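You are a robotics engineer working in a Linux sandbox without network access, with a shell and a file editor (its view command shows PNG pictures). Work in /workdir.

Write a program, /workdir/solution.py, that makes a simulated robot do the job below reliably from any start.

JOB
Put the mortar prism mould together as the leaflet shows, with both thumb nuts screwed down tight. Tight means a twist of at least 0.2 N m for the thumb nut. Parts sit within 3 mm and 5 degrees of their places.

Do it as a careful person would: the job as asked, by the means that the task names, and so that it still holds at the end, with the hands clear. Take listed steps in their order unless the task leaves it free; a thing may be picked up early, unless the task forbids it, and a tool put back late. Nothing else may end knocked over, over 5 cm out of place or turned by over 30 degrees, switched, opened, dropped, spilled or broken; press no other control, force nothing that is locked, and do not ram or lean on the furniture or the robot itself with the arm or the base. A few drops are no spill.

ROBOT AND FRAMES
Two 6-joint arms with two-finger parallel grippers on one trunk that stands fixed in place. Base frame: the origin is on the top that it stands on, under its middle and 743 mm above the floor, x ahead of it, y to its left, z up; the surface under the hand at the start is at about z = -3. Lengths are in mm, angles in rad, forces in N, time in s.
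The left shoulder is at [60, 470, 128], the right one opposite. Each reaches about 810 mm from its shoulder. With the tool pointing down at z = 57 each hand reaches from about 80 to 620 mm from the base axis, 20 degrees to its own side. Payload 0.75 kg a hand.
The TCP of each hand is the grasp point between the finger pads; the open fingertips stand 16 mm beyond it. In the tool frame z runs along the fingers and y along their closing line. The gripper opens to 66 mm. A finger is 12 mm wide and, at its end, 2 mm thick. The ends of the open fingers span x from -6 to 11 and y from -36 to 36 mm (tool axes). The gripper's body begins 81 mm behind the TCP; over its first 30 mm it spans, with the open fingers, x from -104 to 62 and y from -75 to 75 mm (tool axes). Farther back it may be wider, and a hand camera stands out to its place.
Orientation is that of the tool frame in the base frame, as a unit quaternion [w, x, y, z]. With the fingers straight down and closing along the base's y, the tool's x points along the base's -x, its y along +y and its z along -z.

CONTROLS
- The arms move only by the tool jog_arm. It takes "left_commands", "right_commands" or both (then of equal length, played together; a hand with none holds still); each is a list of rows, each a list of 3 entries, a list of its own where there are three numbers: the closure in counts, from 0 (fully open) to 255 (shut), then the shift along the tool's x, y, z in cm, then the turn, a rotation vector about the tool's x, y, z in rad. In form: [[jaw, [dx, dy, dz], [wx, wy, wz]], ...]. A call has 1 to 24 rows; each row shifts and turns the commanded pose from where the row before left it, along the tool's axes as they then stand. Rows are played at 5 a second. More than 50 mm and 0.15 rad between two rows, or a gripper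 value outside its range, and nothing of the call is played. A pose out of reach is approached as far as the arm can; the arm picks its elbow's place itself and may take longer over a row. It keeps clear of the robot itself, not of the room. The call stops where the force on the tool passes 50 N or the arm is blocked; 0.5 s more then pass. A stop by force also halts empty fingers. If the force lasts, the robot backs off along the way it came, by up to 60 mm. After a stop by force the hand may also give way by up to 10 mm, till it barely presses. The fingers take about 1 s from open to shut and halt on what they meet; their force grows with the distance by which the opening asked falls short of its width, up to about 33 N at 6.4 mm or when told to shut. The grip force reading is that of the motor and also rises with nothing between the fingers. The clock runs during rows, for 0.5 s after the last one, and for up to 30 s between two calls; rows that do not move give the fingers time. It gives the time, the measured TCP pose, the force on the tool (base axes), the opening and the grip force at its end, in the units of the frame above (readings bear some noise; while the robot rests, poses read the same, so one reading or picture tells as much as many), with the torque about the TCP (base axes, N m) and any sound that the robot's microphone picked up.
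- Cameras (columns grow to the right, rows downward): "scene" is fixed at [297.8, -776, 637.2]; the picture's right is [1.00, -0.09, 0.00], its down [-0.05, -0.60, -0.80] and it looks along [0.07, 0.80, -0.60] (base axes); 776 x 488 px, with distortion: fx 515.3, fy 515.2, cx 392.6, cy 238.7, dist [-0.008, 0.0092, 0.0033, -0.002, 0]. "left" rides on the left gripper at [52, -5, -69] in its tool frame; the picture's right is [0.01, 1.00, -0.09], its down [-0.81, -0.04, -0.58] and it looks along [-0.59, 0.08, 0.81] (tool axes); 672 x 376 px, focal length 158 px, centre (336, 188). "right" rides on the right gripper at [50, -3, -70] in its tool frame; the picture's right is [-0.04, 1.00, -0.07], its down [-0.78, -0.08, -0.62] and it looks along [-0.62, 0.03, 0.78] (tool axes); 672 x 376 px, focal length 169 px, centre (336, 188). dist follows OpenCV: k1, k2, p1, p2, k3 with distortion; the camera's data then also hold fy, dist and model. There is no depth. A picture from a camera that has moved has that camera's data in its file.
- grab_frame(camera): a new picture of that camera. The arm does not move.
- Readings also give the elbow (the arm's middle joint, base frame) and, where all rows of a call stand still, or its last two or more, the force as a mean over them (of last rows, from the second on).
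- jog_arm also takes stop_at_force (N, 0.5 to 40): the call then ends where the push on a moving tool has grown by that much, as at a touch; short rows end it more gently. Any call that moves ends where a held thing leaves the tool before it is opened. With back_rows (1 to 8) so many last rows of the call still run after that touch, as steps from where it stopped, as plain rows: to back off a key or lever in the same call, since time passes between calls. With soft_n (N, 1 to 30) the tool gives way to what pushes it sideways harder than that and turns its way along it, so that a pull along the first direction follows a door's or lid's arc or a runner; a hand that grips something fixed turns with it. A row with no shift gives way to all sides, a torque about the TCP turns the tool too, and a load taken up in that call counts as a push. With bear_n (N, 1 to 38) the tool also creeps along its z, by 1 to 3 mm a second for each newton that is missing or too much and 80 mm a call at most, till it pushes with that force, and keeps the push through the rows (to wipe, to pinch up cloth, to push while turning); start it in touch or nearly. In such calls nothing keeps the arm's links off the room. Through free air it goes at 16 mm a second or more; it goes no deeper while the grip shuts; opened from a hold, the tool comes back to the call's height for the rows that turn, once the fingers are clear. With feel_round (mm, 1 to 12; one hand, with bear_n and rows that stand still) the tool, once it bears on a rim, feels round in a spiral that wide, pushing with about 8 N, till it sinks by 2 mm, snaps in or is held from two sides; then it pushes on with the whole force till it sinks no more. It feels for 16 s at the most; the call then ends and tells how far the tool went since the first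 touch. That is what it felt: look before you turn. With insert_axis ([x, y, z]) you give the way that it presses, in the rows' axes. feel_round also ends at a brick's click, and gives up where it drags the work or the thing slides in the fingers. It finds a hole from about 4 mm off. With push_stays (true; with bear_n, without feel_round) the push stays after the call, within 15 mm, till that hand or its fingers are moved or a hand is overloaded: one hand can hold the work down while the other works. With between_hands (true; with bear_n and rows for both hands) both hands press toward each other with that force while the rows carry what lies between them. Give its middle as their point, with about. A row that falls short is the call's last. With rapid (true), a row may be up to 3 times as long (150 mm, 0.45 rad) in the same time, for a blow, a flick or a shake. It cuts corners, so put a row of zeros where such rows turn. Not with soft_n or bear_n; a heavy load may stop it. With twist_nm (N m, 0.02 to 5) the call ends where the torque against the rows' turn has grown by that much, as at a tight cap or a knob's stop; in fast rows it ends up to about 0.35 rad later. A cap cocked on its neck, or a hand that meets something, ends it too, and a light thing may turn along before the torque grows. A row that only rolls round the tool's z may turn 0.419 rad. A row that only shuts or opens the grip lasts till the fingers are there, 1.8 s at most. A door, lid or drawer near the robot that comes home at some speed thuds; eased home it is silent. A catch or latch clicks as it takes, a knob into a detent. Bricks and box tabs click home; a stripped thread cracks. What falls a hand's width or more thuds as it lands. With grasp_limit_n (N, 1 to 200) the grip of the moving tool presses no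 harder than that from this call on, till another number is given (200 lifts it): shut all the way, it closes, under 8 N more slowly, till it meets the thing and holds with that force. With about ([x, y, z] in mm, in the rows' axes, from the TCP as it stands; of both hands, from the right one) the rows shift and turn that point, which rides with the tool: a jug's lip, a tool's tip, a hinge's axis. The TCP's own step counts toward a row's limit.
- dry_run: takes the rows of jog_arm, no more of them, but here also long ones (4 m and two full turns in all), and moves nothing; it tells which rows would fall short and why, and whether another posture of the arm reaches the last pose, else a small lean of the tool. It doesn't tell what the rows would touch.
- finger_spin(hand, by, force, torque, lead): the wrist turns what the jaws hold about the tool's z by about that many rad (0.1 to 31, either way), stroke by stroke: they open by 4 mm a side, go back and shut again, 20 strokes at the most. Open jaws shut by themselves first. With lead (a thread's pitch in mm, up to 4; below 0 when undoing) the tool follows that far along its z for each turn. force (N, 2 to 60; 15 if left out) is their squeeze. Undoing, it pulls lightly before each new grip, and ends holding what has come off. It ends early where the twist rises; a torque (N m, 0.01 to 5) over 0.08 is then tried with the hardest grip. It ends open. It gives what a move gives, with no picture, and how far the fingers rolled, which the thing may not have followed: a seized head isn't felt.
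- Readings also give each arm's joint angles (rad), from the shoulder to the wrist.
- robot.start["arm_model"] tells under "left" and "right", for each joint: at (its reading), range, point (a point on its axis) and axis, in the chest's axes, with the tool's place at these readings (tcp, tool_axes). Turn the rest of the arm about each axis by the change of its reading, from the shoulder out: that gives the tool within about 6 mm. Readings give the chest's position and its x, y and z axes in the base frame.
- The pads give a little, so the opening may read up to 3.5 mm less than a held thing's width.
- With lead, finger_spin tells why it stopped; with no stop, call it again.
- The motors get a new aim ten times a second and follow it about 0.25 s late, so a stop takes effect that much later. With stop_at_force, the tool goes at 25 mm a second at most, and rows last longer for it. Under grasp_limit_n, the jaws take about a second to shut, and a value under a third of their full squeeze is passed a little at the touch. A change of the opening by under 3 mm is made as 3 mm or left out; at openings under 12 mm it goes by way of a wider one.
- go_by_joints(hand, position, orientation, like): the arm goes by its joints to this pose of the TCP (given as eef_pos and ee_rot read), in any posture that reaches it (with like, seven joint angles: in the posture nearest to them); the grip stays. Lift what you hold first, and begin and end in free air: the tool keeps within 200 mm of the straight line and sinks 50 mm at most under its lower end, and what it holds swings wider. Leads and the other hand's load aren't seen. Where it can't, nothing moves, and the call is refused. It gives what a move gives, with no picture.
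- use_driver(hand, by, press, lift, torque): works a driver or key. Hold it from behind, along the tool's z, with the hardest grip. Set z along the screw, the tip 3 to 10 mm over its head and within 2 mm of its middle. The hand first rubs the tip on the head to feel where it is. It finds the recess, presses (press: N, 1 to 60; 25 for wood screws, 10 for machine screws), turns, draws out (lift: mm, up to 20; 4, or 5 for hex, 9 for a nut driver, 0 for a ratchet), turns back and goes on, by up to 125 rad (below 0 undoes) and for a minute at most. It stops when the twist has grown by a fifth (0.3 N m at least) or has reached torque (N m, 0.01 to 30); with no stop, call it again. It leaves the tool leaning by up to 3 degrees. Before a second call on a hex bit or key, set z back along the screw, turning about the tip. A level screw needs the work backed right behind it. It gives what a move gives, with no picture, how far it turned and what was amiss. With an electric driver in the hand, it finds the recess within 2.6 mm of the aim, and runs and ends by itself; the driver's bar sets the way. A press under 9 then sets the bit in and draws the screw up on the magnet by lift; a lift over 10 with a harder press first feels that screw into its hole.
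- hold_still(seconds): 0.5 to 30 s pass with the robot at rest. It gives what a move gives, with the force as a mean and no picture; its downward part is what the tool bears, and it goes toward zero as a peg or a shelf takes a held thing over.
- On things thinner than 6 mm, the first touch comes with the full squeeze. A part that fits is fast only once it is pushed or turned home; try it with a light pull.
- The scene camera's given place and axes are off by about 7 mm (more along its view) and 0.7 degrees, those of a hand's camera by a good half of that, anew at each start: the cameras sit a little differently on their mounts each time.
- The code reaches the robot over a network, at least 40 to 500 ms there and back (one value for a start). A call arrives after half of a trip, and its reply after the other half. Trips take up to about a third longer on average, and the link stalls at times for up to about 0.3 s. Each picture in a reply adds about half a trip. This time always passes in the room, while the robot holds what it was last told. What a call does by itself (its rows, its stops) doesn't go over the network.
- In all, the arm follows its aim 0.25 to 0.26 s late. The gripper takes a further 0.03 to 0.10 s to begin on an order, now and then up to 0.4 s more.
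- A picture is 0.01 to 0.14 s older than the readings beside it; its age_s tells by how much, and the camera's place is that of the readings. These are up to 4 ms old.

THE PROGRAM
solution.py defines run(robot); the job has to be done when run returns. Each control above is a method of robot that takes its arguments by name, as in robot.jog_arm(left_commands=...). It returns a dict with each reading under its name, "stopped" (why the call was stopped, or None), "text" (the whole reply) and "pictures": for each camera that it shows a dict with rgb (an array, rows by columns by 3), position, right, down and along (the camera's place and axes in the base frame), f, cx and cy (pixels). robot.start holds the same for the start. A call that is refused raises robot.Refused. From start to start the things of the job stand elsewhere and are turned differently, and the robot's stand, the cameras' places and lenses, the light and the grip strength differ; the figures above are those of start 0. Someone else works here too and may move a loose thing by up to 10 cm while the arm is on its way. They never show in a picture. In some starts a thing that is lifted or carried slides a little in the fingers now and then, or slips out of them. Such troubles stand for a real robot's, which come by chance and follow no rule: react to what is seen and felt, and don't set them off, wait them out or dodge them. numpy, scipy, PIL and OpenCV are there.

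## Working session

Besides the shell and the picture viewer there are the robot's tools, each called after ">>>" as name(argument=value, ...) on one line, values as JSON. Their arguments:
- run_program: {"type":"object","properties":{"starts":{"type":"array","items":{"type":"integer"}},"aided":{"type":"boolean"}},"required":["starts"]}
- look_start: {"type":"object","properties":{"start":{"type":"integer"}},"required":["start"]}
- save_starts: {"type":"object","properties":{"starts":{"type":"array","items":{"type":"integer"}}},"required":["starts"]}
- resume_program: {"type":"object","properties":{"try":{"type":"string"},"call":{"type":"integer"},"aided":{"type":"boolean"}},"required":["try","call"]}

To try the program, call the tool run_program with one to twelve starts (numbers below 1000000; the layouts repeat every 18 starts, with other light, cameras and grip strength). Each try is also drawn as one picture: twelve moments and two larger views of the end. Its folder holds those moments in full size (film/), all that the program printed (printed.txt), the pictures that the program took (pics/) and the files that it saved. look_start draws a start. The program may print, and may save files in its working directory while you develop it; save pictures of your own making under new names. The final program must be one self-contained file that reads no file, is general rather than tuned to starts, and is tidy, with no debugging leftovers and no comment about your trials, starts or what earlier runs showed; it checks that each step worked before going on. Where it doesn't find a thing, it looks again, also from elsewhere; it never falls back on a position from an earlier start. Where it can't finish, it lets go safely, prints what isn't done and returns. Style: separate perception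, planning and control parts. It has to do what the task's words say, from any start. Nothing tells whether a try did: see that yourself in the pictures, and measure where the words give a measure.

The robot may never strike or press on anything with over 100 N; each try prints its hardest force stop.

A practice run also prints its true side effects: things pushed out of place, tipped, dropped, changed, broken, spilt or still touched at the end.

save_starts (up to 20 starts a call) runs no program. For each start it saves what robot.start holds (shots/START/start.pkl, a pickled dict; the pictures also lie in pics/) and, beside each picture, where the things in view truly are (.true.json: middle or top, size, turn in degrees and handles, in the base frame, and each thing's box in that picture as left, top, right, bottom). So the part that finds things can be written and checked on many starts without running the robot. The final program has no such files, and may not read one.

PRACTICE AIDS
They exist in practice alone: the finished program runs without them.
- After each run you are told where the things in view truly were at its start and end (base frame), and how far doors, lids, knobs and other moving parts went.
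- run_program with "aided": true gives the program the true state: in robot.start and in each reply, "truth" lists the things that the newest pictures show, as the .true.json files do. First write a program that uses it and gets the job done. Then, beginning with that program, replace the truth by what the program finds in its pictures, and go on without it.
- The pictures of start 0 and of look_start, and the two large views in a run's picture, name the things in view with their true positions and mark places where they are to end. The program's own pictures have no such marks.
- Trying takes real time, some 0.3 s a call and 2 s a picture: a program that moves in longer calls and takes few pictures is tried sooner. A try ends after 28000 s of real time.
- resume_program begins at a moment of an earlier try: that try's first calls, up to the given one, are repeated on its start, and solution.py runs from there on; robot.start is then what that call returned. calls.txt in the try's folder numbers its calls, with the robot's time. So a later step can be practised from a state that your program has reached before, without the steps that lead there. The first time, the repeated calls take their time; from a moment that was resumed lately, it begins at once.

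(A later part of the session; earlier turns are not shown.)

```bash
cd /workdir/dev; cat src/50_plan.py src/60_control.py
```

```text
# ======================================================================================
# Planning
# ======================================================================================

# One hand takes a part by a grasp (the tool's pose in the part's frame) of some kind, and sets it on a place.
Move = namedtuple("Move", "side kind part grasp place")

EDGEWISE = "edgewise"                    # the kind of grasp for a part that has fallen over
FULL_OPENING = 66.0
HOVER, LOW_HOVER = 75.0, 45.0
MOVE_COST = 4.0
# Where the left hand looks at first (the right one likewise): x, y, the camera's height and its yaw.
SURVEY = ((250, 440, 290, 1.4), (430, 400, 290, 0.0), (420, 200, 290, -0.9), (230, 350, 270, -0.7), (250, 240, 280, 0.6),
          (300, 130, 240, 2.3), (360, 0, 290, 1.2), (300, -20, 330, 0.0), (240, -40, 250, -0.9), (290, 40, 260, -2.2))


def grip_width(part, kind=None):
    return (EDGE_WIDTH if kind == EDGEWISE else GRIP_WIDTH)[part.name] * part.size


def approach_opening(part, kind=None):
    return grip_width(part, kind) + (16 if part.name == NUT else 20)


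def nut_grasp(size, yaw, tilt):
    """Taken from its side, the head lies near the fingertips, so that they keep off the bench."""
    head = shift(z=size * (NUT_TOP + HEAD_BOTTOM) / 2)
    return head @ down(yaw) @ turn(y=tilt) @ (shift(z=-4) if abs(tilt) < 30 * DEG else shift(-2, 0, -8))


def grasps(part, where):
    """The ways to hold a part that rests in this pose: (kind, grasp, dislike).

    Grasps of one kind hold the part alike, since they differ only by its symmetry.
    """
    if part.name == NUT:
        yaws = [(yaw * DEG, 0.0) for yaw in range(0, 360, 30)]
        if abs(where[2, 2]) < 0.8:
            yaws = [(heading(where[2]) + (half + roll) * DEG, (roll / 10) ** 2) for half in (0, 180) for roll in range(-18, 19, 9)]
        for tilt in (0, 10, -10, 20, -20, 45, -45, 52, -52, 60, -60, 75, -75, 90, -90, 110, -110, 135, -135):
            yield from ((tilt, nut_grasp(part.size, yaw, tilt * DEG), dislike + 2 * (abs(tilt) > 90)) for yaw, dislike in yaws)
        return
    wall = shift(z=(WALL_HEIGHT - 9) * part.size)
    if part.name == PLATE:
        wall = wall @ shift((WALL_INNER + WALL_OUTER) / 2 * part.size) @ turn(z=math.pi / 2)
    asides = (0, -16, 16, -26, 26) if lean(where) > 20 * DEG else (0,)
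    for flip, tilt, aside in itertools.product((0, 1), range(-40, 41, 10), asides):
        grasp = wall @ shift(aside) @ down(flip * math.pi) @ turn(y=tilt * DEG) @ shift(-3)
        yield (flip * (part.name == PLATE), tilt), grasp, ((tilt - 15) / 35) ** 2 + (aside / 20) ** 2


def edge_grasps(part):
    """A fallen end plate is taken by its foot, and a divider by its long edges, leaving room for the other hand."""
    if part.name == PLATE:
        spots = [shift((FOOT_END - 18) * part.size, 0, FOOT_TOP / 2 * part.size) @ turn(z=math.pi / 2)]
    else:
        spots = [shift(z=WALL_HEIGHT / 2 * part.size) @ turn(z=yaw) for yaw in (0, math.pi)]
    liked = 30 * (part.name == DIVIDER)
    for spot, yaw, tilt in itertools.product(spots, (0, math.pi), range(-40, 41, 10)):
        grasp = spot @ turn(x=math.pi / 2) @ down(yaw) @ shift(-tilt * liked / 130) @ turn(y=tilt * DEG) @ shift(-5, 0, -12)
        yield EDGEWISE, grasp, ((abs(tilt) - liked) / 15) ** 2


def before(tool, distance):
    """The pose from which a tool comes to this one: from above, or along its pads if they lean much."""
    roll = tool[2, 1] * is_rolled(tool)
    return shift(*distance * unit(UP - roll * tool[:3, 1])) @ tool


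def is_rolled(tool):
    return abs(tool[2, 1]) > 0.35


class Planner:
    """Chooses hands, grasps, stops on the way and paths that keep clear of everything."""

    def __init__(self, scene, models):
        self.scene, self.models = scene, models
        self.variation = 0                   # another number gives other places to set things down

    def room(self, model, postures, balls, ignored=None, others=()):
        """For each posture, the gap between the arm with these balls on its tool and the nearest thing."""
        points = []
        for joints in postures:
            elbow, wrist = model.chain(joints)[2][[2, 4]]
            points.append(np.vstack([carry(model.tool(joints), balls[:, :3]), np.linspace(wrist, elbow, 7)]))
        points = np.vstack(points)
        gaps = [thing.distance(points) for thing in (*self.scene.obstacles(), *others) if thing is not ignored]
        gaps = np.min(gaps + [points[:, 2] - self.scene.bench.height.value], 0)
        return (gaps.reshape(len(postures), -1) - np.r_[balls[:, 3], [45] * 7]).min(1)

    @staticmethod
    def headroom(model, tool):
        """How far the tool can go up."""
        for height in np.arange(HOVER, 0, -10):
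            if model.leeway(model.joints_for(before(tool, height))) > 0:
                return height
        return 0.0

    def holds(self, part, place, manner=None, others=()):
        """The best hold of each hand and kind on a part at this place: {(side, kind): (cost, grasp)}."""
        where, balls, best = place_pose(place), hand_balls(approach_opening(part, manner)), {}
        choices = edge_grasps(part) if manner == EDGEWISE else grasps(part, where)
        choices = [(kind, grasp, dislike) for kind, grasp, dislike in choices if (where @ grasp)[2, 2] < -0.4]
        if part.name == NUT and place.entry:
            choices = [(tilt, grasp, 1.5 * math.sqrt(abs(tilt))) for tilt, grasp, _ in choices if abs(tilt) < 30]
        for side, model in self.models.items():
            found, postures = [], []
            for kind, grasp, dislike in choices:
                if norm(carry(where @ grasp, (0, 0, -model.lengths[2])) - model.shoulder) > sum(model.lengths[:2]) + 20:
                    continue
                path = [model.joints_for(before(where @ grasp, z)) for z in (0, max(LOW_HOVER, place.entry + 20))]
                leeway = min(model.leeway(joints) for joints in path)
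                if leeway > 0.02:
                    strain = WEIGHT[part.name] / 6 * (norm((where[:3, 3] - model.shoulder)[:2]) / 600) ** 4
                    found.append((kind, grasp, dislike + strain + 7 * math.exp(-leeway / 0.15)))
                    postures += path
            gaps = self.room(model, postures, balls, part, others).reshape(-1, 2).min(1) if found else []
            for (kind, grasp, cost), gap in zip(found, gaps):
                cost += 2 * math.exp(-gap / 3)
                if gap > -7 and cost < best.get((side, kind), (math.inf,))[0]:
                    best[side, kind] = cost, grasp
        return best

    def easiest(self, part, place, manner=None):
        """The best hold on a part at this place, as a route of one move."""
        routes = [(cost, [Move(*key, part, grasp, place)]) for key, (cost, grasp) in self.holds(part, place, manner).items()]
        return min(routes, key=lambda route: route[0], default=(math.inf, []))

    def is_free(self, part, place):
        """Whether a part has room at a place."""
        points = carry(place_pose(place), part.size * part.shape.samples[::3, :3])
        return all(thing.distance(points).min() > (3 if place.entry else 38 if thing.name == RACK else 22)
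                   for thing in self.scene.obstacles() if thing not in (part, place.parent) and not (place.entry and (thing.fitted or thing.name not in KIT)))

    def rests(self, part, count):
        """Free places to set a part down, so as to take it anew or with the other hand."""
        scene, random = self.scene, np.random.default_rng(self.variation)
        attitudes = [np.eye(4)] + [scene.lying(NUT)] * (part.name == NUT)
        places = [Place(scene.base, shift(x, y), 0) for x in (-25, 25) for y in (-55, 0, 55) if part.name == NUT]
        for _ in range(60 * count):
            x, y, yaw = random.uniform(110, 480), random.normal(0, 150), random.uniform(0, 2 * math.pi)
            places.append(Place(scene.bench, shift(x, y) @ turn(z=yaw) @ attitudes[len(places) % len(attitudes)], 0))
        return list(itertools.islice(filter(partial(self.is_free, part), places), count))

    def route(self, part, first_holds, goals, direct=True):
        """The cheapest way from one of the first holds to one of the goals: its cost and its moves."""
        places = [None] + [goal for goal in goals if self.is_free(part, goal)]
        holds, count = [first_holds] + [self.holds(part, place) for place in places[1:]], len(places) - 1
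        cost, moves = self.cheapest(part, places, holds, count, direct)
        if cost > 2 * MOVE_COST + 2 and holds[0] and any(holds[1:]):
            rests = self.rests(part, 40)
            cost, moves = self.cheapest(part, places + rests, holds + [self.holds(part, r) for r in rests], count, direct)
        return cost, moves

    def meeting(self, model, part):
        """A posture in which an arm holds out its load so that the other can take it by its wall, and that one's move."""
        scene, random, found = self.scene, np.random.default_rng(self.variation), []
        opening = grip_width(part, EDGEWISE) + 8
        for x, y, z, yaw, roll, tilt in random.uniform((220, -70, 110, 0, 0.7, -0.7), (440, 70, 240, 6.3, 0.9, 0.7), (1500, 6)):
            tool = shift(x, y, z) @ down(yaw) @ turn(x=roll * np.sign(part.pose()[1, 2])).T @ turn(y=tilt)
            joints, where = model.joints_for(tool), tool @ part.pose()
            leeway = min(model.leeway(joints), model.leeway(model.joints_for(tool @ shift(z=-LOW_HOVER))))
            if where[1, 2] * np.sign(model.shoulder[1]) > -0.5 or leeway < 0.1 or len(found) > 150:
                continue
            if self.room(model, [joints], np.vstack([hand_balls(opening), (0, 0, 0, 90)]))[0] > 10:
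                place = Place(scene.bench, inverse(scene.bench.pose()) @ where, 0)
                found += [(cost + 7 * math.exp(-leeway / 0.15) + z / 100, joints, Move(side, kind, part, grasp, None))
                          for (side, kind), (cost, grasp) in self.holds(part, place, None, [scene.hand(tool, opening)]).items()
                          if side != model.side]
        if not found:
            raise Trouble("the hands can't meet")
        return min(found, key=lambda entry: entry[0])[1:]

    def stroke(self, model, nut):
        """The tool's attitude at the start of a stroke that turns a nut, and the wrist's roll at its start and end.

        The tool leans no more than the arm's reach demands. Then its strokes are short, so that
        its pads stay nearly flat on the head.
        """
        top = carry(nut.matrix(), (0, 0, NUT_TOP))
        out = unit((top - model.shoulder) * (1, 1, 0))
        for tilt in np.arange(30) * DEG:
            joints = model.joints_for(shift(*top) @ turn(*tilt * np.cross(out, UP)) @ down(heading(out)))
            if joints[2] > 0.4:
                break
        rolls = np.linspace(model.limits[5, 0] + 0.2, model.limits[5, 1] - 0.2, 60)
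        postures = [np.r_[joints[:5], roll] for roll in rolls]
        level = np.array([abs(model.tool(posture)[2, 1]) for posture in postures]) < math.sin(9 * DEG)
        gaps = self.room(model, postures, hand_balls(approach_opening(nut))[12:], nut)
        runs = [list(run) for good, run in itertools.groupby(range(len(rolls)), lambda k: level[k] and gaps[k] > 0) if good]
        if not runs:
            raise Trouble("the hand has no room to turn the nut")
        run = max(runs, key=len)
        return pose(model.tool(postures[run[0]])[:3, :3]), rolls[run[0]], rolls[run[-1]]

    @staticmethod
    def cheapest(part, places, holds, goal_count, direct):
        """Dijkstra's search from the first place to one of the goals, which come next in the list."""
        frontier, closed = {0: (0.0, [])}, set()
        while frontier:
            here = min(frontier, key=lambda index: frontier[index][0])
            cost, moves = frontier.pop(here)
            if 0 < here <= goal_count:
                return cost, moves
            closed.add(here)
            for there in set(range(0 if here or direct else goal_count + 1, len(places))) - closed:
                for key in holds[here].keys() & holds[there].keys():
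                    (taking, grasp), (setting, other) = holds[here][key], holds[there][key]
                    total = cost + MOVE_COST + taking + setting
                    if total < frontier.get(there, (math.inf,))[0]:
                        place = places[there]._replace(local=places[there].local @ pose(other[:3, :3] @ grasp[:3, :3].T))
                        frontier[there] = total, moves + [Move(*key, part, grasp, place)]
        return math.inf, []

    def viewpoint(self, model, target, height, yaw, aside):
        """A posture whose camera looks at the target from that height, as steeply as the arm can; or None."""
        out = unit((target - model.shoulder) * (1, 1, 0))
        for back in range(0, 400, 15):
            tilt = np.cross(out, UP) * 0.7 * math.atan2(back, height)
            tool = (shift(*target + height * UP - back * out) @ turn(*tilt) @ down(heading(out) + yaw)
                    @ shift(aside) @ shift(*-model.given_mount[:3, 3]))
            joints = model.joints_for(tool)
            if model.leeway(joints) > 0.15 and self.room(model, [joints], hand_balls(FULL_OPENING))[0] > 30:
                return joints
        return None

    @staticmethod
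    def gate(model, joints, height, radius):
        """The posture with the tool raised to a height and the wrist drawn in to a radius."""
        tool = model.reckoned(joints)
        out = (carry(tool, (0, 0, -model.lengths[2])) - model.shoulder) * (1, 1, 0)
        step = UP * max(20, height - tool[2, 3]) - unit(out) * max(0, norm(out) - radius)
        return model.solve(shift(*step) @ tool).clip(model.limits[:, 0] + 0.1, model.limits[:, 1] - 0.1)

    def path(self, model, start, end, opening, load, others):
        """Postures that lead from start to end with room to spare."""
        balls = hand_balls(opening)
        if load:
            balls = np.vstack([balls, np.pad(load.outline(), ((0, 0), (0, 1)))])
        paths = [[end]]
        for height, radius in ((140, 540), (170, 470), (210, 380), (260, 480), (150, 300)):
            first, last = (self.gate(model, joints, height, radius) for joints in (start, end))
            paths += [[first, end], [last, end], [first, last, end]]
        at_ends, best = self.room(model, [start, end], balls, None, others), (-math.inf, None)
        for path in paths:
            postures = np.vstack([np.linspace(a, b, 3 + int(joint_distance(a, b) / 30)) for a, b in zip([start] + path, path)])
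            if min(model.leeway(joints) for joints in path[:-1] or [end]) < min(0, model.leeway(end)):
                continue
            wanted = [min(25, at_ends[0] - 3 + 0.1 * joint_distance(start, joints),
                          at_ends[1] - 3 + 0.1 * joint_distance(end, joints)) for joints in postures]
            spare = (self.room(model, postures, balls, None, others) - wanted).min()
            if spare >= 0:
                return path
            best = max(best, (spare, path), key=lambda outcome: outcome[0])
        if best[0] < -18:
            raise Trouble(f"the {model.side} arm has no free way")
        return best[1]


# ======================================================================================
# Control
# ======================================================================================

STIFFNESS = np.array([150, 150, 125, 60, 80, 60])      # N m per rad, about
FRICTION = np.array([0, 1.8, 1.4, 0, 0.2, 0])          # N m, about
MOST_LEAD = np.array([0.085, 0.11, 0.11, 0.2, 0.15, 0.2])


class Arm:
    """Moves one arm.

    Its joints are soft and stick, so their aims lead the readings by an amount that is found by
    feedback. Waist, shoulder and elbow stick most; the wrist makes up for their sideways error.
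    """

    def __init__(self, robot, side):
        self.robot, self.side = robot, side
        self.model = ArmModel(robot.start, side)
        self.reading = robot.start
        self.aim = self.joints()
        self.wrist_lead = np.zeros(3)
        self.idle_lead = np.zeros(6)         # at which the joints are slack hereabouts
        self.following = np.full(3, 0.5)     # the share of its last steps that each big joint made
        self.jaw = 0
        self.load = None                     # the part in the hand

    def joints(self):
        return self.model.read(self.reading)

    def tool(self):
        return self.model.tool(self.joints())

    def opening(self):
        return self.reading[self.side + "_gripper_width"]

    def weight(self):
        return WEIGHT[self.load.name] * self.load.size ** 3 if self.load else 0.0

    def friction(self):
        """About what the joints' friction adds to the force reading on the way down, in N."""
        return FRICTION @ np.abs(np.linalg.solve(self.model.jacobian(self.joints(), self.tool()[:3, 3]), (0, 0, 1000, 0, 0, 0)))

    def pressing(self):
        """About how hard the hand and its load bear on what is under them, in N."""
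        return self.reading[self.side + "_ft_force"][2] + self.weight() - self.friction()

    def pulling(self):
        return -self.pressing() - 2 * self.friction()

    def picture(self):
        return self.robot.grab_frame(camera=self.side)["pictures"][self.side]

    def view_of(self, picture):
        """The view of a picture from a place of its own."""
        self.model.forget_drift(0.5)
        return View(self.model, picture, self.opening())

    def look(self):
        return View(self.model, self.picture(), self.opening())

    def play(self, aims):
        """Send the aim through these postures, one row each, or more rows where they lie far apart."""
        rows = []
        for aim in aims:
            for count in itertools.count(1):
                poses = [self.model.reckoned(joints) for joints in np.linspace(self.aim, aim, count + 1)]
                steps = [inverse(a) @ b for a, b in zip(poses, poses[1:])]
                if all(norm(s[:3, 3]) < 45 and norm(rotation_vector(s)) < 0.145 for s in steps):
                    break
            rows += [[self.jaw, (s[:3, 3] / 10).tolist(), rotation_vector(s).tolist()] for s in steps]
            self.aim = np.array(aim)
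        for first in range(0, len(rows), 24):
            self.send(rows[first:first + 24])
        if (np.abs(self.aim - self.joints() - self.sag_lead(self.aim)) > MOST_LEAD).any():
            self.give_in()

    def send(self, rows):
        self.reading = self.robot.jog_arm(**{self.side + "_commands": rows})
        if self.reading["stopped"]:
            self.aim, self.idle_lead = self.joints(), np.zeros(6)
            raise Trouble(f"the {self.side} arm was {self.reading['stopped']}")
        if "out of reach" in self.reading["text"]:
            self.give_in()
        if self.load and self.opening() < 2:
            raise Trouble(f"the {self.load.name} slipped out of the {self.side} hand")

    def give_in(self):
        """Put the aim where the arm is. Rows can't be trusted with that, since they only shift the aim."""
        self.aim, self.idle_lead = self.joints(), np.zeros(6)
        tool = self.model.reckoned(self.aim)
        orientation = np.roll(Rotation.from_matrix(tool[:3, :3]).as_quat(), 1)
        with contextlib.suppress(self.robot.Refused):
            self.reading = self.robot.go_by_joints(hand=self.side, position=tool[:3, 3].tolist(), orientation=orientation.tolist(),
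                                                   like=list(self.reading[self.side + "_joint angles"]))
            say('   gave in', ((self.aim - self.joints()) * 1e3).round())  # DEV
        raise Trouble(f"the {self.side} arm doesn't follow its aim")

    def roll(self, angle):
        """Turn the wrist alone to this angle. Gives the torque against it at the end, friction included."""
        step = angle - self.aim[5]
        count = math.ceil(abs(step) / 0.4 + 1e-9)
        self.aim[5] = angle
        self.send([[self.jaw, [0, 0, 0], [0, 0, step / count]]] * count)
        return -np.sign(step) * self.tool()[:3, 2] @ self.reading[self.side + "_moment"]

    def choose_opening(self, opening):
        """The fingers go there during the next move."""
        self.jaw = round(255 * (1 - min(opening, FULL_OPENING) / FULL_OPENING))

    def set_opening(self, opening):
        """Move the fingers with the arm relaxed, so that it doesn't spring aside. The wrist's roll stays."""
        self.play([np.r_[(self.joints() + self.idle_lead)[:5], self.aim[5]]])
        self.wrist_lead = self.idle_lead[3:].copy()
        self.choose_opening(opening)
        self.play([self.aim] * 2)

    def sag_lead(self, joints):
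        """The lead with which the joints bear the load."""
        lever = self.model.jacobian(joints, self.model.reckoned(joints)[:3, 3])[2]
        return lever / 1000 * self.weight() / STIFFNESS

    def swing(self, joints):
        """Go to a posture by the joints' shortest way."""
        end = joints + self.sag_lead(joints)
        count = math.ceil(joint_distance(self.aim, end) / (28 if self.load else 40))
        share = (1 - np.cos(np.linspace(0, math.pi, count + 3)[1:])) / 2
        self.play(self.aim + share[:, None] * (end - self.aim))
        self.learn_idle_lead(1.0)
        self.wrist_lead = (self.sag_lead(joints) + 0.7 * self.idle_lead)[3:]
        self.following[:] = 0.5

    def learn_idle_lead(self, share):
        """In free air, the leads lie round the idle ones; those of shoulder and elbow scatter widely."""
        lead = (self.aim - self.joints() - self.sag_lead(self.aim)) * (1, 0.4, 0.4, 1, 1, 1)
        self.idle_lead += share * (lead - self.idle_lead)

    def slide(self, goal, pace=12.0):
        """Take the tool to a pose along a straight line, at about that many mm a row."""
        start, lead = self.tool(), self.aim - self.joints()
        count = math.ceil(max(norm(difference(goal, start) * (1, 1, 1, 300, 300, 100)), 1) / pace)
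        self.play([self.model.joints_for(between(start, goal, (k + 1) / count)) + lead for k in range(count)])

    def nudge(self, miss, point, rise=0.0, stir=0.0, steady=False):
        """One step of feedback that makes up for the miss at a point, and goes up or down by the rise.

        With stir, the wrist also takes the point round a circle that wide and twists a little.
        A steady step leaves waist and elbow alone, since they move by jerks.
        """
        before = self.joints()
        effect = self.model.jacobian(np.maximum(before, (-4, -4, 0.25, -4, 0.2, -4)), point)
        sideways = effect[[0, 1, 5]]
        correction, travel = np.linalg.solve(effect, np.c_[miss, (0, 0, rise, 0, 0, 0)]).T[:, :3]
        slack = np.array([0.003, 0.002, 0.003])
        step = travel + 0.7 * (correction - correction.clip(-slack, slack))
        if steady:
            step = np.array([0, rise / effect[2, 1], 0])
        step *= 0.04 / max(0.04, abs(step[2]))
        step += (1 - self.following) * step.clip((-0.002, -0.004, -0.002), (0.002, 0.004, 0.002))
        expected = self.following * step
        wrist = before[3:] + np.linalg.solve(sideways[:, 3:], miss[[0, 1, 5]] - sideways[:, :3] @ expected)
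        aim = np.r_[self.aim[:3] + step, wrist + self.wrist_lead]
        angle = np.arange(14 if stir else 0) * math.pi / 5
        circle = stir * np.array([np.cos(angle), np.sin(angle), 0.012 * np.sin(1.5 * angle)])
        self.play([aim + np.r_[0, 0, 0, turns] for turns in np.linalg.solve(sideways[:, 3:], circle).T] + [aim])
        after = self.joints()
        self.wrist_lead = (self.wrist_lead + (0.8, 0.45, 0.9) * (wrist - after[3:])).clip(-0.05, 0.05)
        made = ((after - before)[:3] * step + 1e-6 * self.following) / (step ** 2 + 1e-6)
        self.following += 0.6 * (made.clip(0, 1) - self.following)
        say('       nudge', fmt(miss), 'rise %.1f stir %.1f' % (rise, stir), 'z %.1f' % self.tool()[2, 3], 'press %.1f' % self.pressing(), self.following.round(1), ((self.aim - after) * 1e3).round())  # DEV

    def miss(self, goal, frame):
        """For a frame that rides with the tool: its height over its goal, its other miss, and its place."""
        now = self.tool() @ frame
        miss = difference(goal, now)
        return -miss[2], miss * (1, 1, 0, 1, 1, 1), now[:3, 3]

    def settle(self, goal, frame=np.eye(4), across=0.8, within=1.5):
        """Nudge till the frame lies at its goal, or rests on something. Gives the height left."""
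        behind, (_, miss, point) = 0.0, self.miss(goal, frame)
        if norm(miss[3:5]) > 3 * DEG:
            self.slide(pose(goal[:3, :3], point) @ inverse(frame), 6.0)
        for _ in range(22):
            height, miss, point = self.miss(goal, frame)
            there = abs(height) < within or (height > 0 and behind > 6 and self.pressing() > 4)
            if there and (np.abs(miss) < pose_spread(across, 1, 1.5 * DEG, 1.0 * DEG * across)).all():
                break
            if height > 0 and self.pressing() > 12:
                break
            rise = 0.0 if there else float(np.clip(-0.65 * height, -14, 14))
            self.nudge(miss, point, rise)
            self.learn_idle_lead(0.25)
            behind = max(0.0, 0.8 * behind - rise - (height - self.miss(goal, frame)[0]))
        return self.miss(goal, frame)[0]

    def lift(self, rise, frame=np.eye(4)):
        """Go straight up out of a seat, without dragging on it while the joints take the load."""
        goal = shift(z=rise) @ self.tool() @ frame
        self.following[:] = 0
        for _ in range(25):
            height, miss, point = self.miss(goal, frame)
            if height > 0:
                return
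            if self.pulling() > 15:
                break
            self.nudge(miss, point, 5.0)
        raise Trouble(f"the {self.side} hand doesn't come up")

    def insert(self, seat, frame, entry, home, depth=math.inf, guided=False):
        """Lower a frame into its seat, till it rests less than the home height over it. Gives the height left.

        It waits to be in line before the height of the entry, stirs gently where it hangs, and goes
        no further than the depth below the entry. Where it is guided, it lets the seat lead it.
        """
        behind, stirs, waits = 0.0, 0, 0
        for _ in range(80):
            height, miss, point = self.miss(seat, frame)
            resting = behind > 4 and self.pressing() > 0.5 * self.weight() + 2
            if (resting and height < home) or stirs > 8 or height < entry - depth:
                break
            off = norm(miss[:2]) + 50 * abs(miss[5])
            step, stir = (min(8.0, max(2.0, 0.5 * (height - entry - 3))) if height > entry - 3 else 3.5), 0.0
            if entry and entry < height < entry + 2 + 2 * off and off > 0.8 + 0.06 * waits and not resting:
                step, waits = 0.0, waits + 1
            elif resting:
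                stirs += 1
                step, stir = 1.0 * (self.pressing() < self.weight() + 5), 0.9 + 0.25 * stirs
            steady = entry - 4 < height < entry + 6 and entry > 0 and off < 4
            if height < entry - 4:
                miss[:2] -= miss[:2].clip(-0.5, 0.5)
            say('     ins h %.1f behind %.1f' % (height, behind))  # DEV
            self.nudge(miss * (0, 0, 0, 1, 1, 0) if guided else miss, point, -step, stir, steady)
            sunk = height - self.miss(seat, frame)[0]
            behind = max(0.0, 0.9 * behind + step - sunk) if not stir else 5.0 * (sunk < 1)
            stirs *= sunk < 2.5
        return self.miss(seat, frame)[0]

    def bear_down(self):
        """Press lightly on what the fingers hold."""
        for _ in range(4):
            if self.pressing() < 1:
                self.nudge(np.zeros(6), self.tool()[:3, 3], -2.0)
```

```bash
cd /workdir/dev; cat devhooks.py sum.sh dr.sh brief.sh; ./dr.sh 026_start41 | cut -c1-200 | tail -50
```

```text
# ---- development only ----
import pickle, time, builtins
np.set_printoptions(suppress=True, linewidth=200, precision=2)
_out = open('out.txt', 'w')
def say(*a):
    builtins.print(*a, file=_out, flush=True)
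def fmt(six):
    return '[' + ' '.join('%.1f' % v for v in six[:3]) + ' | ' + ' '.join('%.2f' % (v / DEG) for v in six[3:]) + ']'
def six(T): return np.r_[T[:3, 3], rotation_vector(T)]
def draw(view, parts, name=None, z=2):
    im = cv2.resize(np.ascontiguousarray(view.rgb[:, :, ::-1]).astype(np.uint8), None, fx=z, fy=z, interpolation=cv2.INTER_CUBIC)
    for part in parts:
        if part.held and part.parent is not view.model: continue
        _, px, n, tr = view.visible_edges(part, parts)
        if not len(px): continue
        o, c = view.find_edges(px, n, 2.5, part.shape.brass)
        for u, ok in zip(px, (abs(o) < .8) & (c > .3)):
            cv2.circle(im, tuple((((u + .5) * z - .5) * 16).round().astype(int)), 12, (0, 255, 0) if ok else (0, 0, 255), -1, cv2.LINE_AA, 4)
    if name: cv2.imwrite(name + '.jpg', im, [cv2.IMWRITE_JPEG_QUALITY, 90])
    return im
class Spy:
    def __init__(s, robot): s._r = robot; s.start = robot.start; s.Refused = robot.Refused; s.n = 0; s.log = []; s.t = 0; s.last = robot.start
    def __getattr__(s, name):
        def call(**k):
            r = getattr(s._r, name)(**k); s.n += 1; s.last = r; s.t = r.get('t', s.t); s.log.append((name, k, r))
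            extra = [l for l in r['text'].split('\n') if not l.startswith(('left_', 'right_', 'chest', 't:', 'taken', 'right joints', 'left joints', 'truth'))]
            if r['stopped'] or extra: say('   #%d' % s.n, name, r['stopped'], extra)
            return r
        return call
    def dump(s): pickle.dump((s.start, s.log), open('log.pkl', 'wb'))
_count = itertools.count()
def note(tag, view, scene, *a):
    n = next(_count); say('  [%03d]' % n, tag, *a); draw(view, scene.parts, 'v%03d_%s' % (n, tag))
#!/bin/bash
for r in "$@"; do echo "== $r"; grep -E "ROUTE|TROUBLE|inserted|\] end|END|   left |stroke|closed" /workdir/runs/$r/out.txt | awk '/^ROUTE/{s=$0; gsub(/array\(\[[^]]*\]\)/,"",s); gsub(/\.[0-9]+/,"",s); gsub(/[ ,'"'"'()]+/," ",s); printf "\n%s:",substr(s,7); next} /\] end/{if ($3+0!=0) printf " E%s",$3; next} /not inserted/{printf " NOT%s",$3; next} /inserted/{printf " in%s",$2; next} /   left /{printf " L%s",$2; next} /stroke/{printf " S%.1f/t%s",$3-$2,$5; next} /closed/{next} {printf " <%s>",substr($0,1,90)}'; echo; done
#!/bin/bash
grep -E "ROUTE|TROUBLE|inserted|   left |END|differs|DROP|MEET|  new |gave in|out of reach" ../runs/$1/out.txt | sed -n '/ROUTE/,$p' | sed -E "s/array\(\[[^]]*\]\)//g; s/(-?[0-9]+)\.[0-9]+([] ,])/\1\2/g; s/novelty.*0\./a/; s/\[[^]]*\|[^]]*\]//g; s/ +/ /g; s/mould //; s/truth differs/T/; s/['(),]//g" | cut -c1-110 | awk '/^ROUTE|^TROUBLE/{printf "\n"} {printf "%s;",$0}' | cut -c1-330; echo
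#!/bin/bash
# brief.sh RUN [pattern]
grep -E "${2:-ROUTE|TROUBLE|inserted|closed|   left |END|differs|Error|height|stopped|sound|heard}" /workdir/runs/$1/out.txt | cut -c1-${3:-170}

ROUTE end plate 45 [ 138 -260 10 ] [right 0 10 ];DROP end plate topple 67 [ 244 -254 37]; gave in [-0. -1. -0. 2. 1. 0.];
TROUBLE 72 the right arm doesnt follow its aim; T 159 end plate [236 -205 15] 111 0; new end plate [ 238 -216 10] lean 1 a84;
ROUTE end plate 86 [ 239 -217 10 ] [right 1 10 ]; inserted 1.1; left 0 [233 -113 30] -95 0;
ROUTE end plate 134 [ 379 -233 10 ] [right 0 30 ];DROP end plate swing 154 [264 67 105]; gave in [ 0. -11. -9. -2. -0. 0.];
TROUBLE 159 the right arm doesnt follow its aim; T 173 end plate [266 56 32] -37 90; new end plate [263 56 15] lean 90 a78;
ROUTE end plate 172 [263 56 15 ] [left edgewise ];MEET 194 [-1 0 1 1. 1 0] 0 10 [-26 2 31]; inserted 1.8; left 0 [164 -278 15] -38 0;
ROUTE end plate 240 [ 152 -272 10 ] [right 0 30 ]; inserted 0.4; left 0 [253 102 30] 85 0;
ROUTE divider 298 [323 369 18] [left 0 10 ];DROP divider topple 324 [371 37 65 ]; gave in [ 0. -7. -1. 2. -0. 0.];
TROUBLE 329 the left arm doesnt follow its aim; T 213 divider [390 27 15] 85 0; new divider [387 27 8] lean 0 a72;
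ROUTE divider 341 [319 321. 18] [left 0 10 ]; inserted 0.3; left 0 [165 3 30] -95 0;
ROUTE divider 396 [315 272 19] [left 0 10 ];DROP divider swing 422 [318 189 111]; gave in [-0. -6. -1. -0. 0. 0.];
TROUBLE 427 the left arm doesnt follow its aim; T 57 divider [310 171 -1] -2 90; new divider [307 171 -5] lean 90 a75;
ROUTE divider 438 [311 224 18] [left 0 10 ]; inserted -1.3; left 0 [216 -2 30] -95 0;
ROUTE divider 506 [387 28 10 ] [left 0 20 ];DROP divider swing 530 [371 23 94]; gave in [-0. -8. -2. -2. 0. 0.];
TROUBLE 535 the left arm doesnt follow its aim; T 162 divider [374 19 15] 85 0; new divider [372 19 9] lean 0 a72; new thumb nut [412 29 3] lean 90 a88;
ROUTE divider 547 [372 19 10 ] [left 0 20 ]; not inserted 37.0; inserted 0.4; left 0 [321 -12 30] 85 0;
ROUTE divider 624 [307 173 -3] [left edgewise ];
TROUBLE 636 the fingers dont get down to the divider;
ROUTE divider 653 [307 172 -5] [left edgewise ];
TROUBLE 666 the fingers dont get down to the divider;
ROUTE divider 681 [307 173 -2] [left edgewise ];
TROUBLE 693 the fingers dont get down to the divider;
ROUTE divider 708 [307 172 -5] [left edgewise ];
TROUBLE 722 the fingers dont get down to the divider;
ROUTE divider 737 [307 172. -5] [left edgewise ];
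TROUBLE 747 the fingers dont get down to the divider;
ROUTE divider 763 [307 173 -2] [left edgewise ];
TROUBLE 774 the fingers dont get down to the divider;
ROUTE divider 789 [307 172 -5] [left edgewise ];
TROUBLE 798 the fingers dont get down to the divider;
ROUTE divider 813 [307 172 -5] [left edgewise ];
TROUBLE 822 the fingers dont get down to the divider;
ROUTE divider 838 [307 173 -2 ] [left edgewise ];
TROUBLE 849 the fingers dont get down to the divider;
ROUTE divider 864 [307 171 -5] [left edgewise ];
TROUBLE 873 the fingers dont get down to the divider;END False [divider] 881 1195 real 1063;
```

```bash
cd /workdir/dev; awk '/ROUTE divider 624/,/ROUTE divider 681/' ../runs/026_start41/out.txt | cut -c1-200 | head -70; cat mv.py
```

```text
ROUTE divider 624 [307.54 173.33  -3.76] [('left', 'edgewise', array([307., 152.,  -5.]))]
       swung left [-0.98  0.63  1.13 -0.3   1.04 -2.38] [317.5 -1.0 115.5 | 109.15 -118.41 21.16]
       swung left [-0.72  0.71  1.21 -0.26  1.66 -0.69] [322.4 171.1 73.9 | -0.80 -149.93 -7.39]
  [093] pick 0.80 [-1.2 -0.9 -0.4 | -0.61 0.14 0.11] [0.2 0.1 -0.9 | -0.04 -0.00 -0.02]
       nudge [0.9 0.2 -0.0 | -1.14 0.10 0.23] rise -14.0 stir 0.0 z 63.1 press -1.4 [0.7 0.8 0.6] [ 8. -9.  3. -3. -2.  5.]
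       nudge [1.8 -2.6 -0.0 | -1.85 -0.66 -0.03] rise -14.0 stir 0.0 z 49.2 press -2.0 [0.7 0.9 0.8] [  8. -11.   3.  -8.  -1.   7.]
       nudge [2.7 -3.6 -0.0 | -1.77 -0.71 0.08] rise -7.5 stir 0.0 z 40.6 press -1.1 [0.9 1.  0.9] [  4. -13.   3.  -5.  -2.  -0.]
  [094] pick 0.77 [-1.4 -0.8 -0.5 | -1.94 -0.24 0.04] [0.2 0.1 -1.0 | -0.13 -0.02 -0.07]
       nudge [-0.3 -1.7 -0.0 | -1.98 -0.62 -0.02] rise -14.0 stir 0.0 z 28.8 press -1.1 [0.9 0.6 1. ] [ 4. -5. -3. -6.  0. -1.]
       nudge [1.6 -1.4 -0.0 | -0.78 -0.13 0.07] rise -14.0 stir 0.0 z 15.0 press 4.2 [0.9 0.8 0.5] [  3.  -8.   6.  -5. -12.  -5.]
       nudge [0.7 -0.6 -0.0 | -0.62 -0.29 0.28] rise -7.3 stir 0.0 z 12.4 press 8.9 [0.9 0.3 0.8] [ -2.   3.   5.  -0. -10. -11.]
       nudge [0.1 -1.7 -0.0 | -0.19 -0.27 -0.10] rise 0.0 stir 0.0 z 12.4 press 7.9 [0.9 0.3 0.8] [ -2.   3.   5.  -8. -13.  -3.]
       nudge [0.1 -1.7 -0.0 | -0.19 -0.27 -0.10] rise -5.6 stir 0.0 z 12.3 press 17.6 [0.9 0.2 0.4] [ -4.  15.   9. -11. -24.   5.]
TROUBLE 636 the fingers don't get down to the divider
       nudge [0.0 0.0 0.0 | 0.00 0.00 0.00] rise 5.0 stir 0.0 z 12.5 press 4.0 [0. 0. 0.] [ -1. -12.  -4.  -8. -17.   4.]
       nudge [0.0 0.0 0.0 | 0.05 -0.06 -0.09] rise 5.0 stir 0.0 z 12.5 press -1.0 [0. 0. 0.] [ -1. -24. -10.  -8. -17.   6.]
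       nudge [0.0 0.0 0.0 | 0.06 -0.06 -0.09] rise 5.0 stir 0.0 z 13.3 press -8.4 [0.  0.2 0. ] [ -1. -33. -15. -10.  -9.   4.]
       nudge [-1.5 0.7 0.0 | 0.44 0.50 0.07] rise 5.0 stir 0.0 z 18.3 press -9.5 [0.  0.7 0. ] [ -0. -31. -21.  -7.   2.  -2.]
       nudge [-2.7 3.2 0.0 | 1.35 1.13 0.01] rise 5.0 stir 0.0 z 22.9 press -9.7 [0.  0.9 0.6] [ -0. -31. -21.  -3.   8.  -4.]
       swung left [-0.83  0.36  1.37  0.    1.39  2.3 ] [338.8 176.5 150.7 | -178.65 -0.54 1.91]
       swung left [-0.83  0.3   1.44  0.    1.37  0.8 ] [325.3 188.6 151.5 | -131.14 -121.12 0.04]
       swung left [-0.87  0.3   1.45  0.    1.37 -0.44] [312.8 179.8 151.5 | -39.75 -174.21 -1.49]
       swung left [-0.88  0.35  1.38  0.    1.39 -1.96] [316.9 165.7 153.9 | 90.14 -155.65 -2.07]
     review base None [241.07  -4.59   3.78] 0.89 [0.2 0.0 0.0 | 0.03 -0.02 -0.01]
     review divider 1 [215.23  -1.27  24.72] 0.73 [-0.0 0.2 0.0 | 0.29 0.01 -0.00]
     review thumb nut None [543.22 424.36   2.65] 0.92 [-0.0 0.9 -0.2 | -0.02 -0.01 0.24]
     review end plate 0 [ 232.6  -100.27   24.72] 0.77 [-0.1 -0.0 -0.0 | -0.01 0.03 0.05]
     review end plate 1 [248.97  90.66  24.92] 0.96 [-0.0 0.1 0.1 | -0.04 0.03 0.11]
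     review divider None [307.4  172.09  -5.73] 0.86 [1.2 -0.5 -1.5 | -2.75 0.75 0.06]
     review divider 3 [320.01  -9.6   24.65] 0.90 [-0.2 0.2 -0.0 | 0.64 -0.01 -0.01]
     review thumb nut None [412.6   29.91   2.36] 0.94 [0.4 0.2 -0.5 | 0.07 0.00 -0.00]
  [095] around
  [096] around
  [097] around
  [098] around
SAVED 653 t=863 real 800
ROUTE divider 653 [307.4  172.09  -5.73] [('left', 'edgewise', array([308., 193.,  -6.]))]
       swung left [-0.71  0.66  1.28 -0.32  1.6   2.5 ] [312.4 173.3 75.4 | -172.11 2.75 47.39]
  [099] pick 0.76 [1.1 1.6 -0.1 | -0.27 -0.33 0.19] [-0.2 0.1 -0.2 | -0.00 -0.03 0.00]
       nudge [4.7 0.4 -0.0 | -1.31 -0.82 0.52] rise -14.0 stir 0.0 z 64.4 press -0.8 [0.6 0.8 0.3] [  9. -12.   8.  -1.  -4.   2.]
       nudge [-0.2 0.6 -0.0 | -1.40 -0.10 -0.01] rise -14.0 stir 0.0 z 52.2 press -2.3 [0.6 0.9 0.6] [ 11. -15.  12.  -5.  -2.   5.]
       nudge [4.6 -4.5 -0.0 | -2.49 -1.42 -0.03] rise -7.3 stir 0.0 z 44.6 press -0.5 [0.8 0.8 0.9] [ 10. -13.   9.  -5.  -4.  10.]
  [100] pick 0.76 [-0.3 1.6 -0.4 | -0.36 -0.33 0.14] [-0.3 0.1 -0.8 | 0.05 -0.03 -0.04]
       nudge [-0.2 -2.2 -0.0 | -1.39 -0.27 -0.40] rise -14.0 stir 0.0 z 32.6 press -1.5 [0.8 0.7 0.9] [10. -7.  5. -7.  1. 10.]
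       nudge [1.0 -1.6 -0.0 | -0.44 -0.17 -0.05] rise -14.0 stir 0.0 z 18.2 press -1.4 [0.8 0.9 0.7] [  9. -10.  10. -10.  -8.  11.]
       nudge [0.4 -1.4 -0.0 | -0.39 -0.20 0.08] rise -7.5 stir 0.0 z 17.5 press 9.3 [0.8 0.4 0.6] [  3.   2.  13.  -4. -21.   8.]
       nudge [-0.1 -1.5 -0.0 | 0.28 -0.58 -0.12] rise 0.0 stir 0.0 z 17.5 press 11.4 [0.3 0.4 0.6] [ -2.   2.  13.  -4. -17.  11.]
       nudge [-0.2 -1.5 -0.0 | 0.34 -0.65 -0.24] rise -7.0 stir 0.0 z 17.4 press 18.3 [0.1 0.2 0.3] [ -7.  16.  19.  -6. -29.  19.]
TROUBLE 666 the fingers don't get down to the divider
       nudge [0.0 0.0 0.0 | 0.00 0.00 0.00] rise 5.0 stir 0.0 z 17.7 press 4.6 [0. 0. 0.] [ -1. -17.   4.  -4. -20.  16.]
       nudge [-0.0 0.2 0.0 | 0.14 -0.02 0.01] rise 5.0 stir 0.0 z 17.8 press -1.6 [0. 0. 0.] [ -1. -29.  -2.  -4. -20.  13.]
       nudge [0.1 0.2 0.0 | 0.20 -0.03 0.12] rise 5.0 stir 0.0 z 18.6 press -8.7 [0.  0.2 0.3] [ -1. -38.  -5.  -2.  -8.   0.]
       nudge [-2.5 2.4 0.0 | 1.05 0.81 0.41] rise 5.0 stir 0.0 z 23.8 press -10.0 [0.  0.7 0.2] [ -0. -38.  -9.  -2.   0.  -7.]
       swung left [-0.84  0.34  1.39  0.    1.38  2.3 ] [330.9 175.7 151.9 | -178.60 1.48 2.05]
       swung left [-0.84  0.28  1.47  0.    1.36  0.8 ] [318.5 189.4 151.5 | -131.96 -119.97 0.01]
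       swung left [-0.88  0.28  1.48  0.    1.36 -0.44] [306.6 180.9 151.8 | -40.41 -174.11 -1.30]
       swung left [-0.9   0.33  1.4   0.    1.38 -1.96] [310.3 166.9 155.7 | 89.46 -156.01 -2.21]
     review base None [240.99  -4.85   3.83] 0.90 [0.3 -0.1 -0.0 | -0.00 -0.01 0.04]
     review divider 1 [215.05  -1.52  24.73] 0.79 [-0.0 0.1 0.0 | 0.25 0.00 -0.03]
     review thumb nut None [542.55 423.43   2.63] 0.91 [-0.7 -0.9 -0.2 | 0.01 0.01 0.37]
     review end plate 0 [ 232.51 -100.41   24.8 ] 0.77 [-0.1 -0.1 -0.0 | 0.00 0.03 -0.00]
     review end plate 1 [248.87  90.44  24.91] 0.95 [-0.0 0.0 0.1 | -0.05 0.03 0.03]
     review divider None [307.59 173.39  -2.73] 0.90 [0.5 -0.3 3.4 | 7.22 -0.12 -0.21]
     review divider 3 [319.66  -9.73  24.8 ] 0.89 [-0.1 0.0 -0.0 | 0.23 -0.01 -0.05]
     review thumb nut None [412.42  29.62   2.43] 0.93 [-0.2 -0.3 -0.4 | 0.05 0.00 0.03]
  [101] around
  [102] around
  [103] around
  [104] around
SAVED 681 t=904 real 828
import sys,glob,cv2,numpy as np
R='/workdir/runs/'+sys.argv[1]+'/'
ims=[cv2.imread(glob.glob(R+'v%03d*'%int(i))[0]) for i in sys.argv[2:]]
if len(ims)>1:
    ims+=[ims[0]*0]*(len(ims)%2); im=cv2.resize(np.vstack([np.hstack(ims[i:i+2]) for i in range(0,len(ims),2)]),None,fx=.7,fy=.7,interpolation=cv2.INTER_AREA)
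else: im=ims[0]
cv2.imwrite('/tmp/a.png',im)
```

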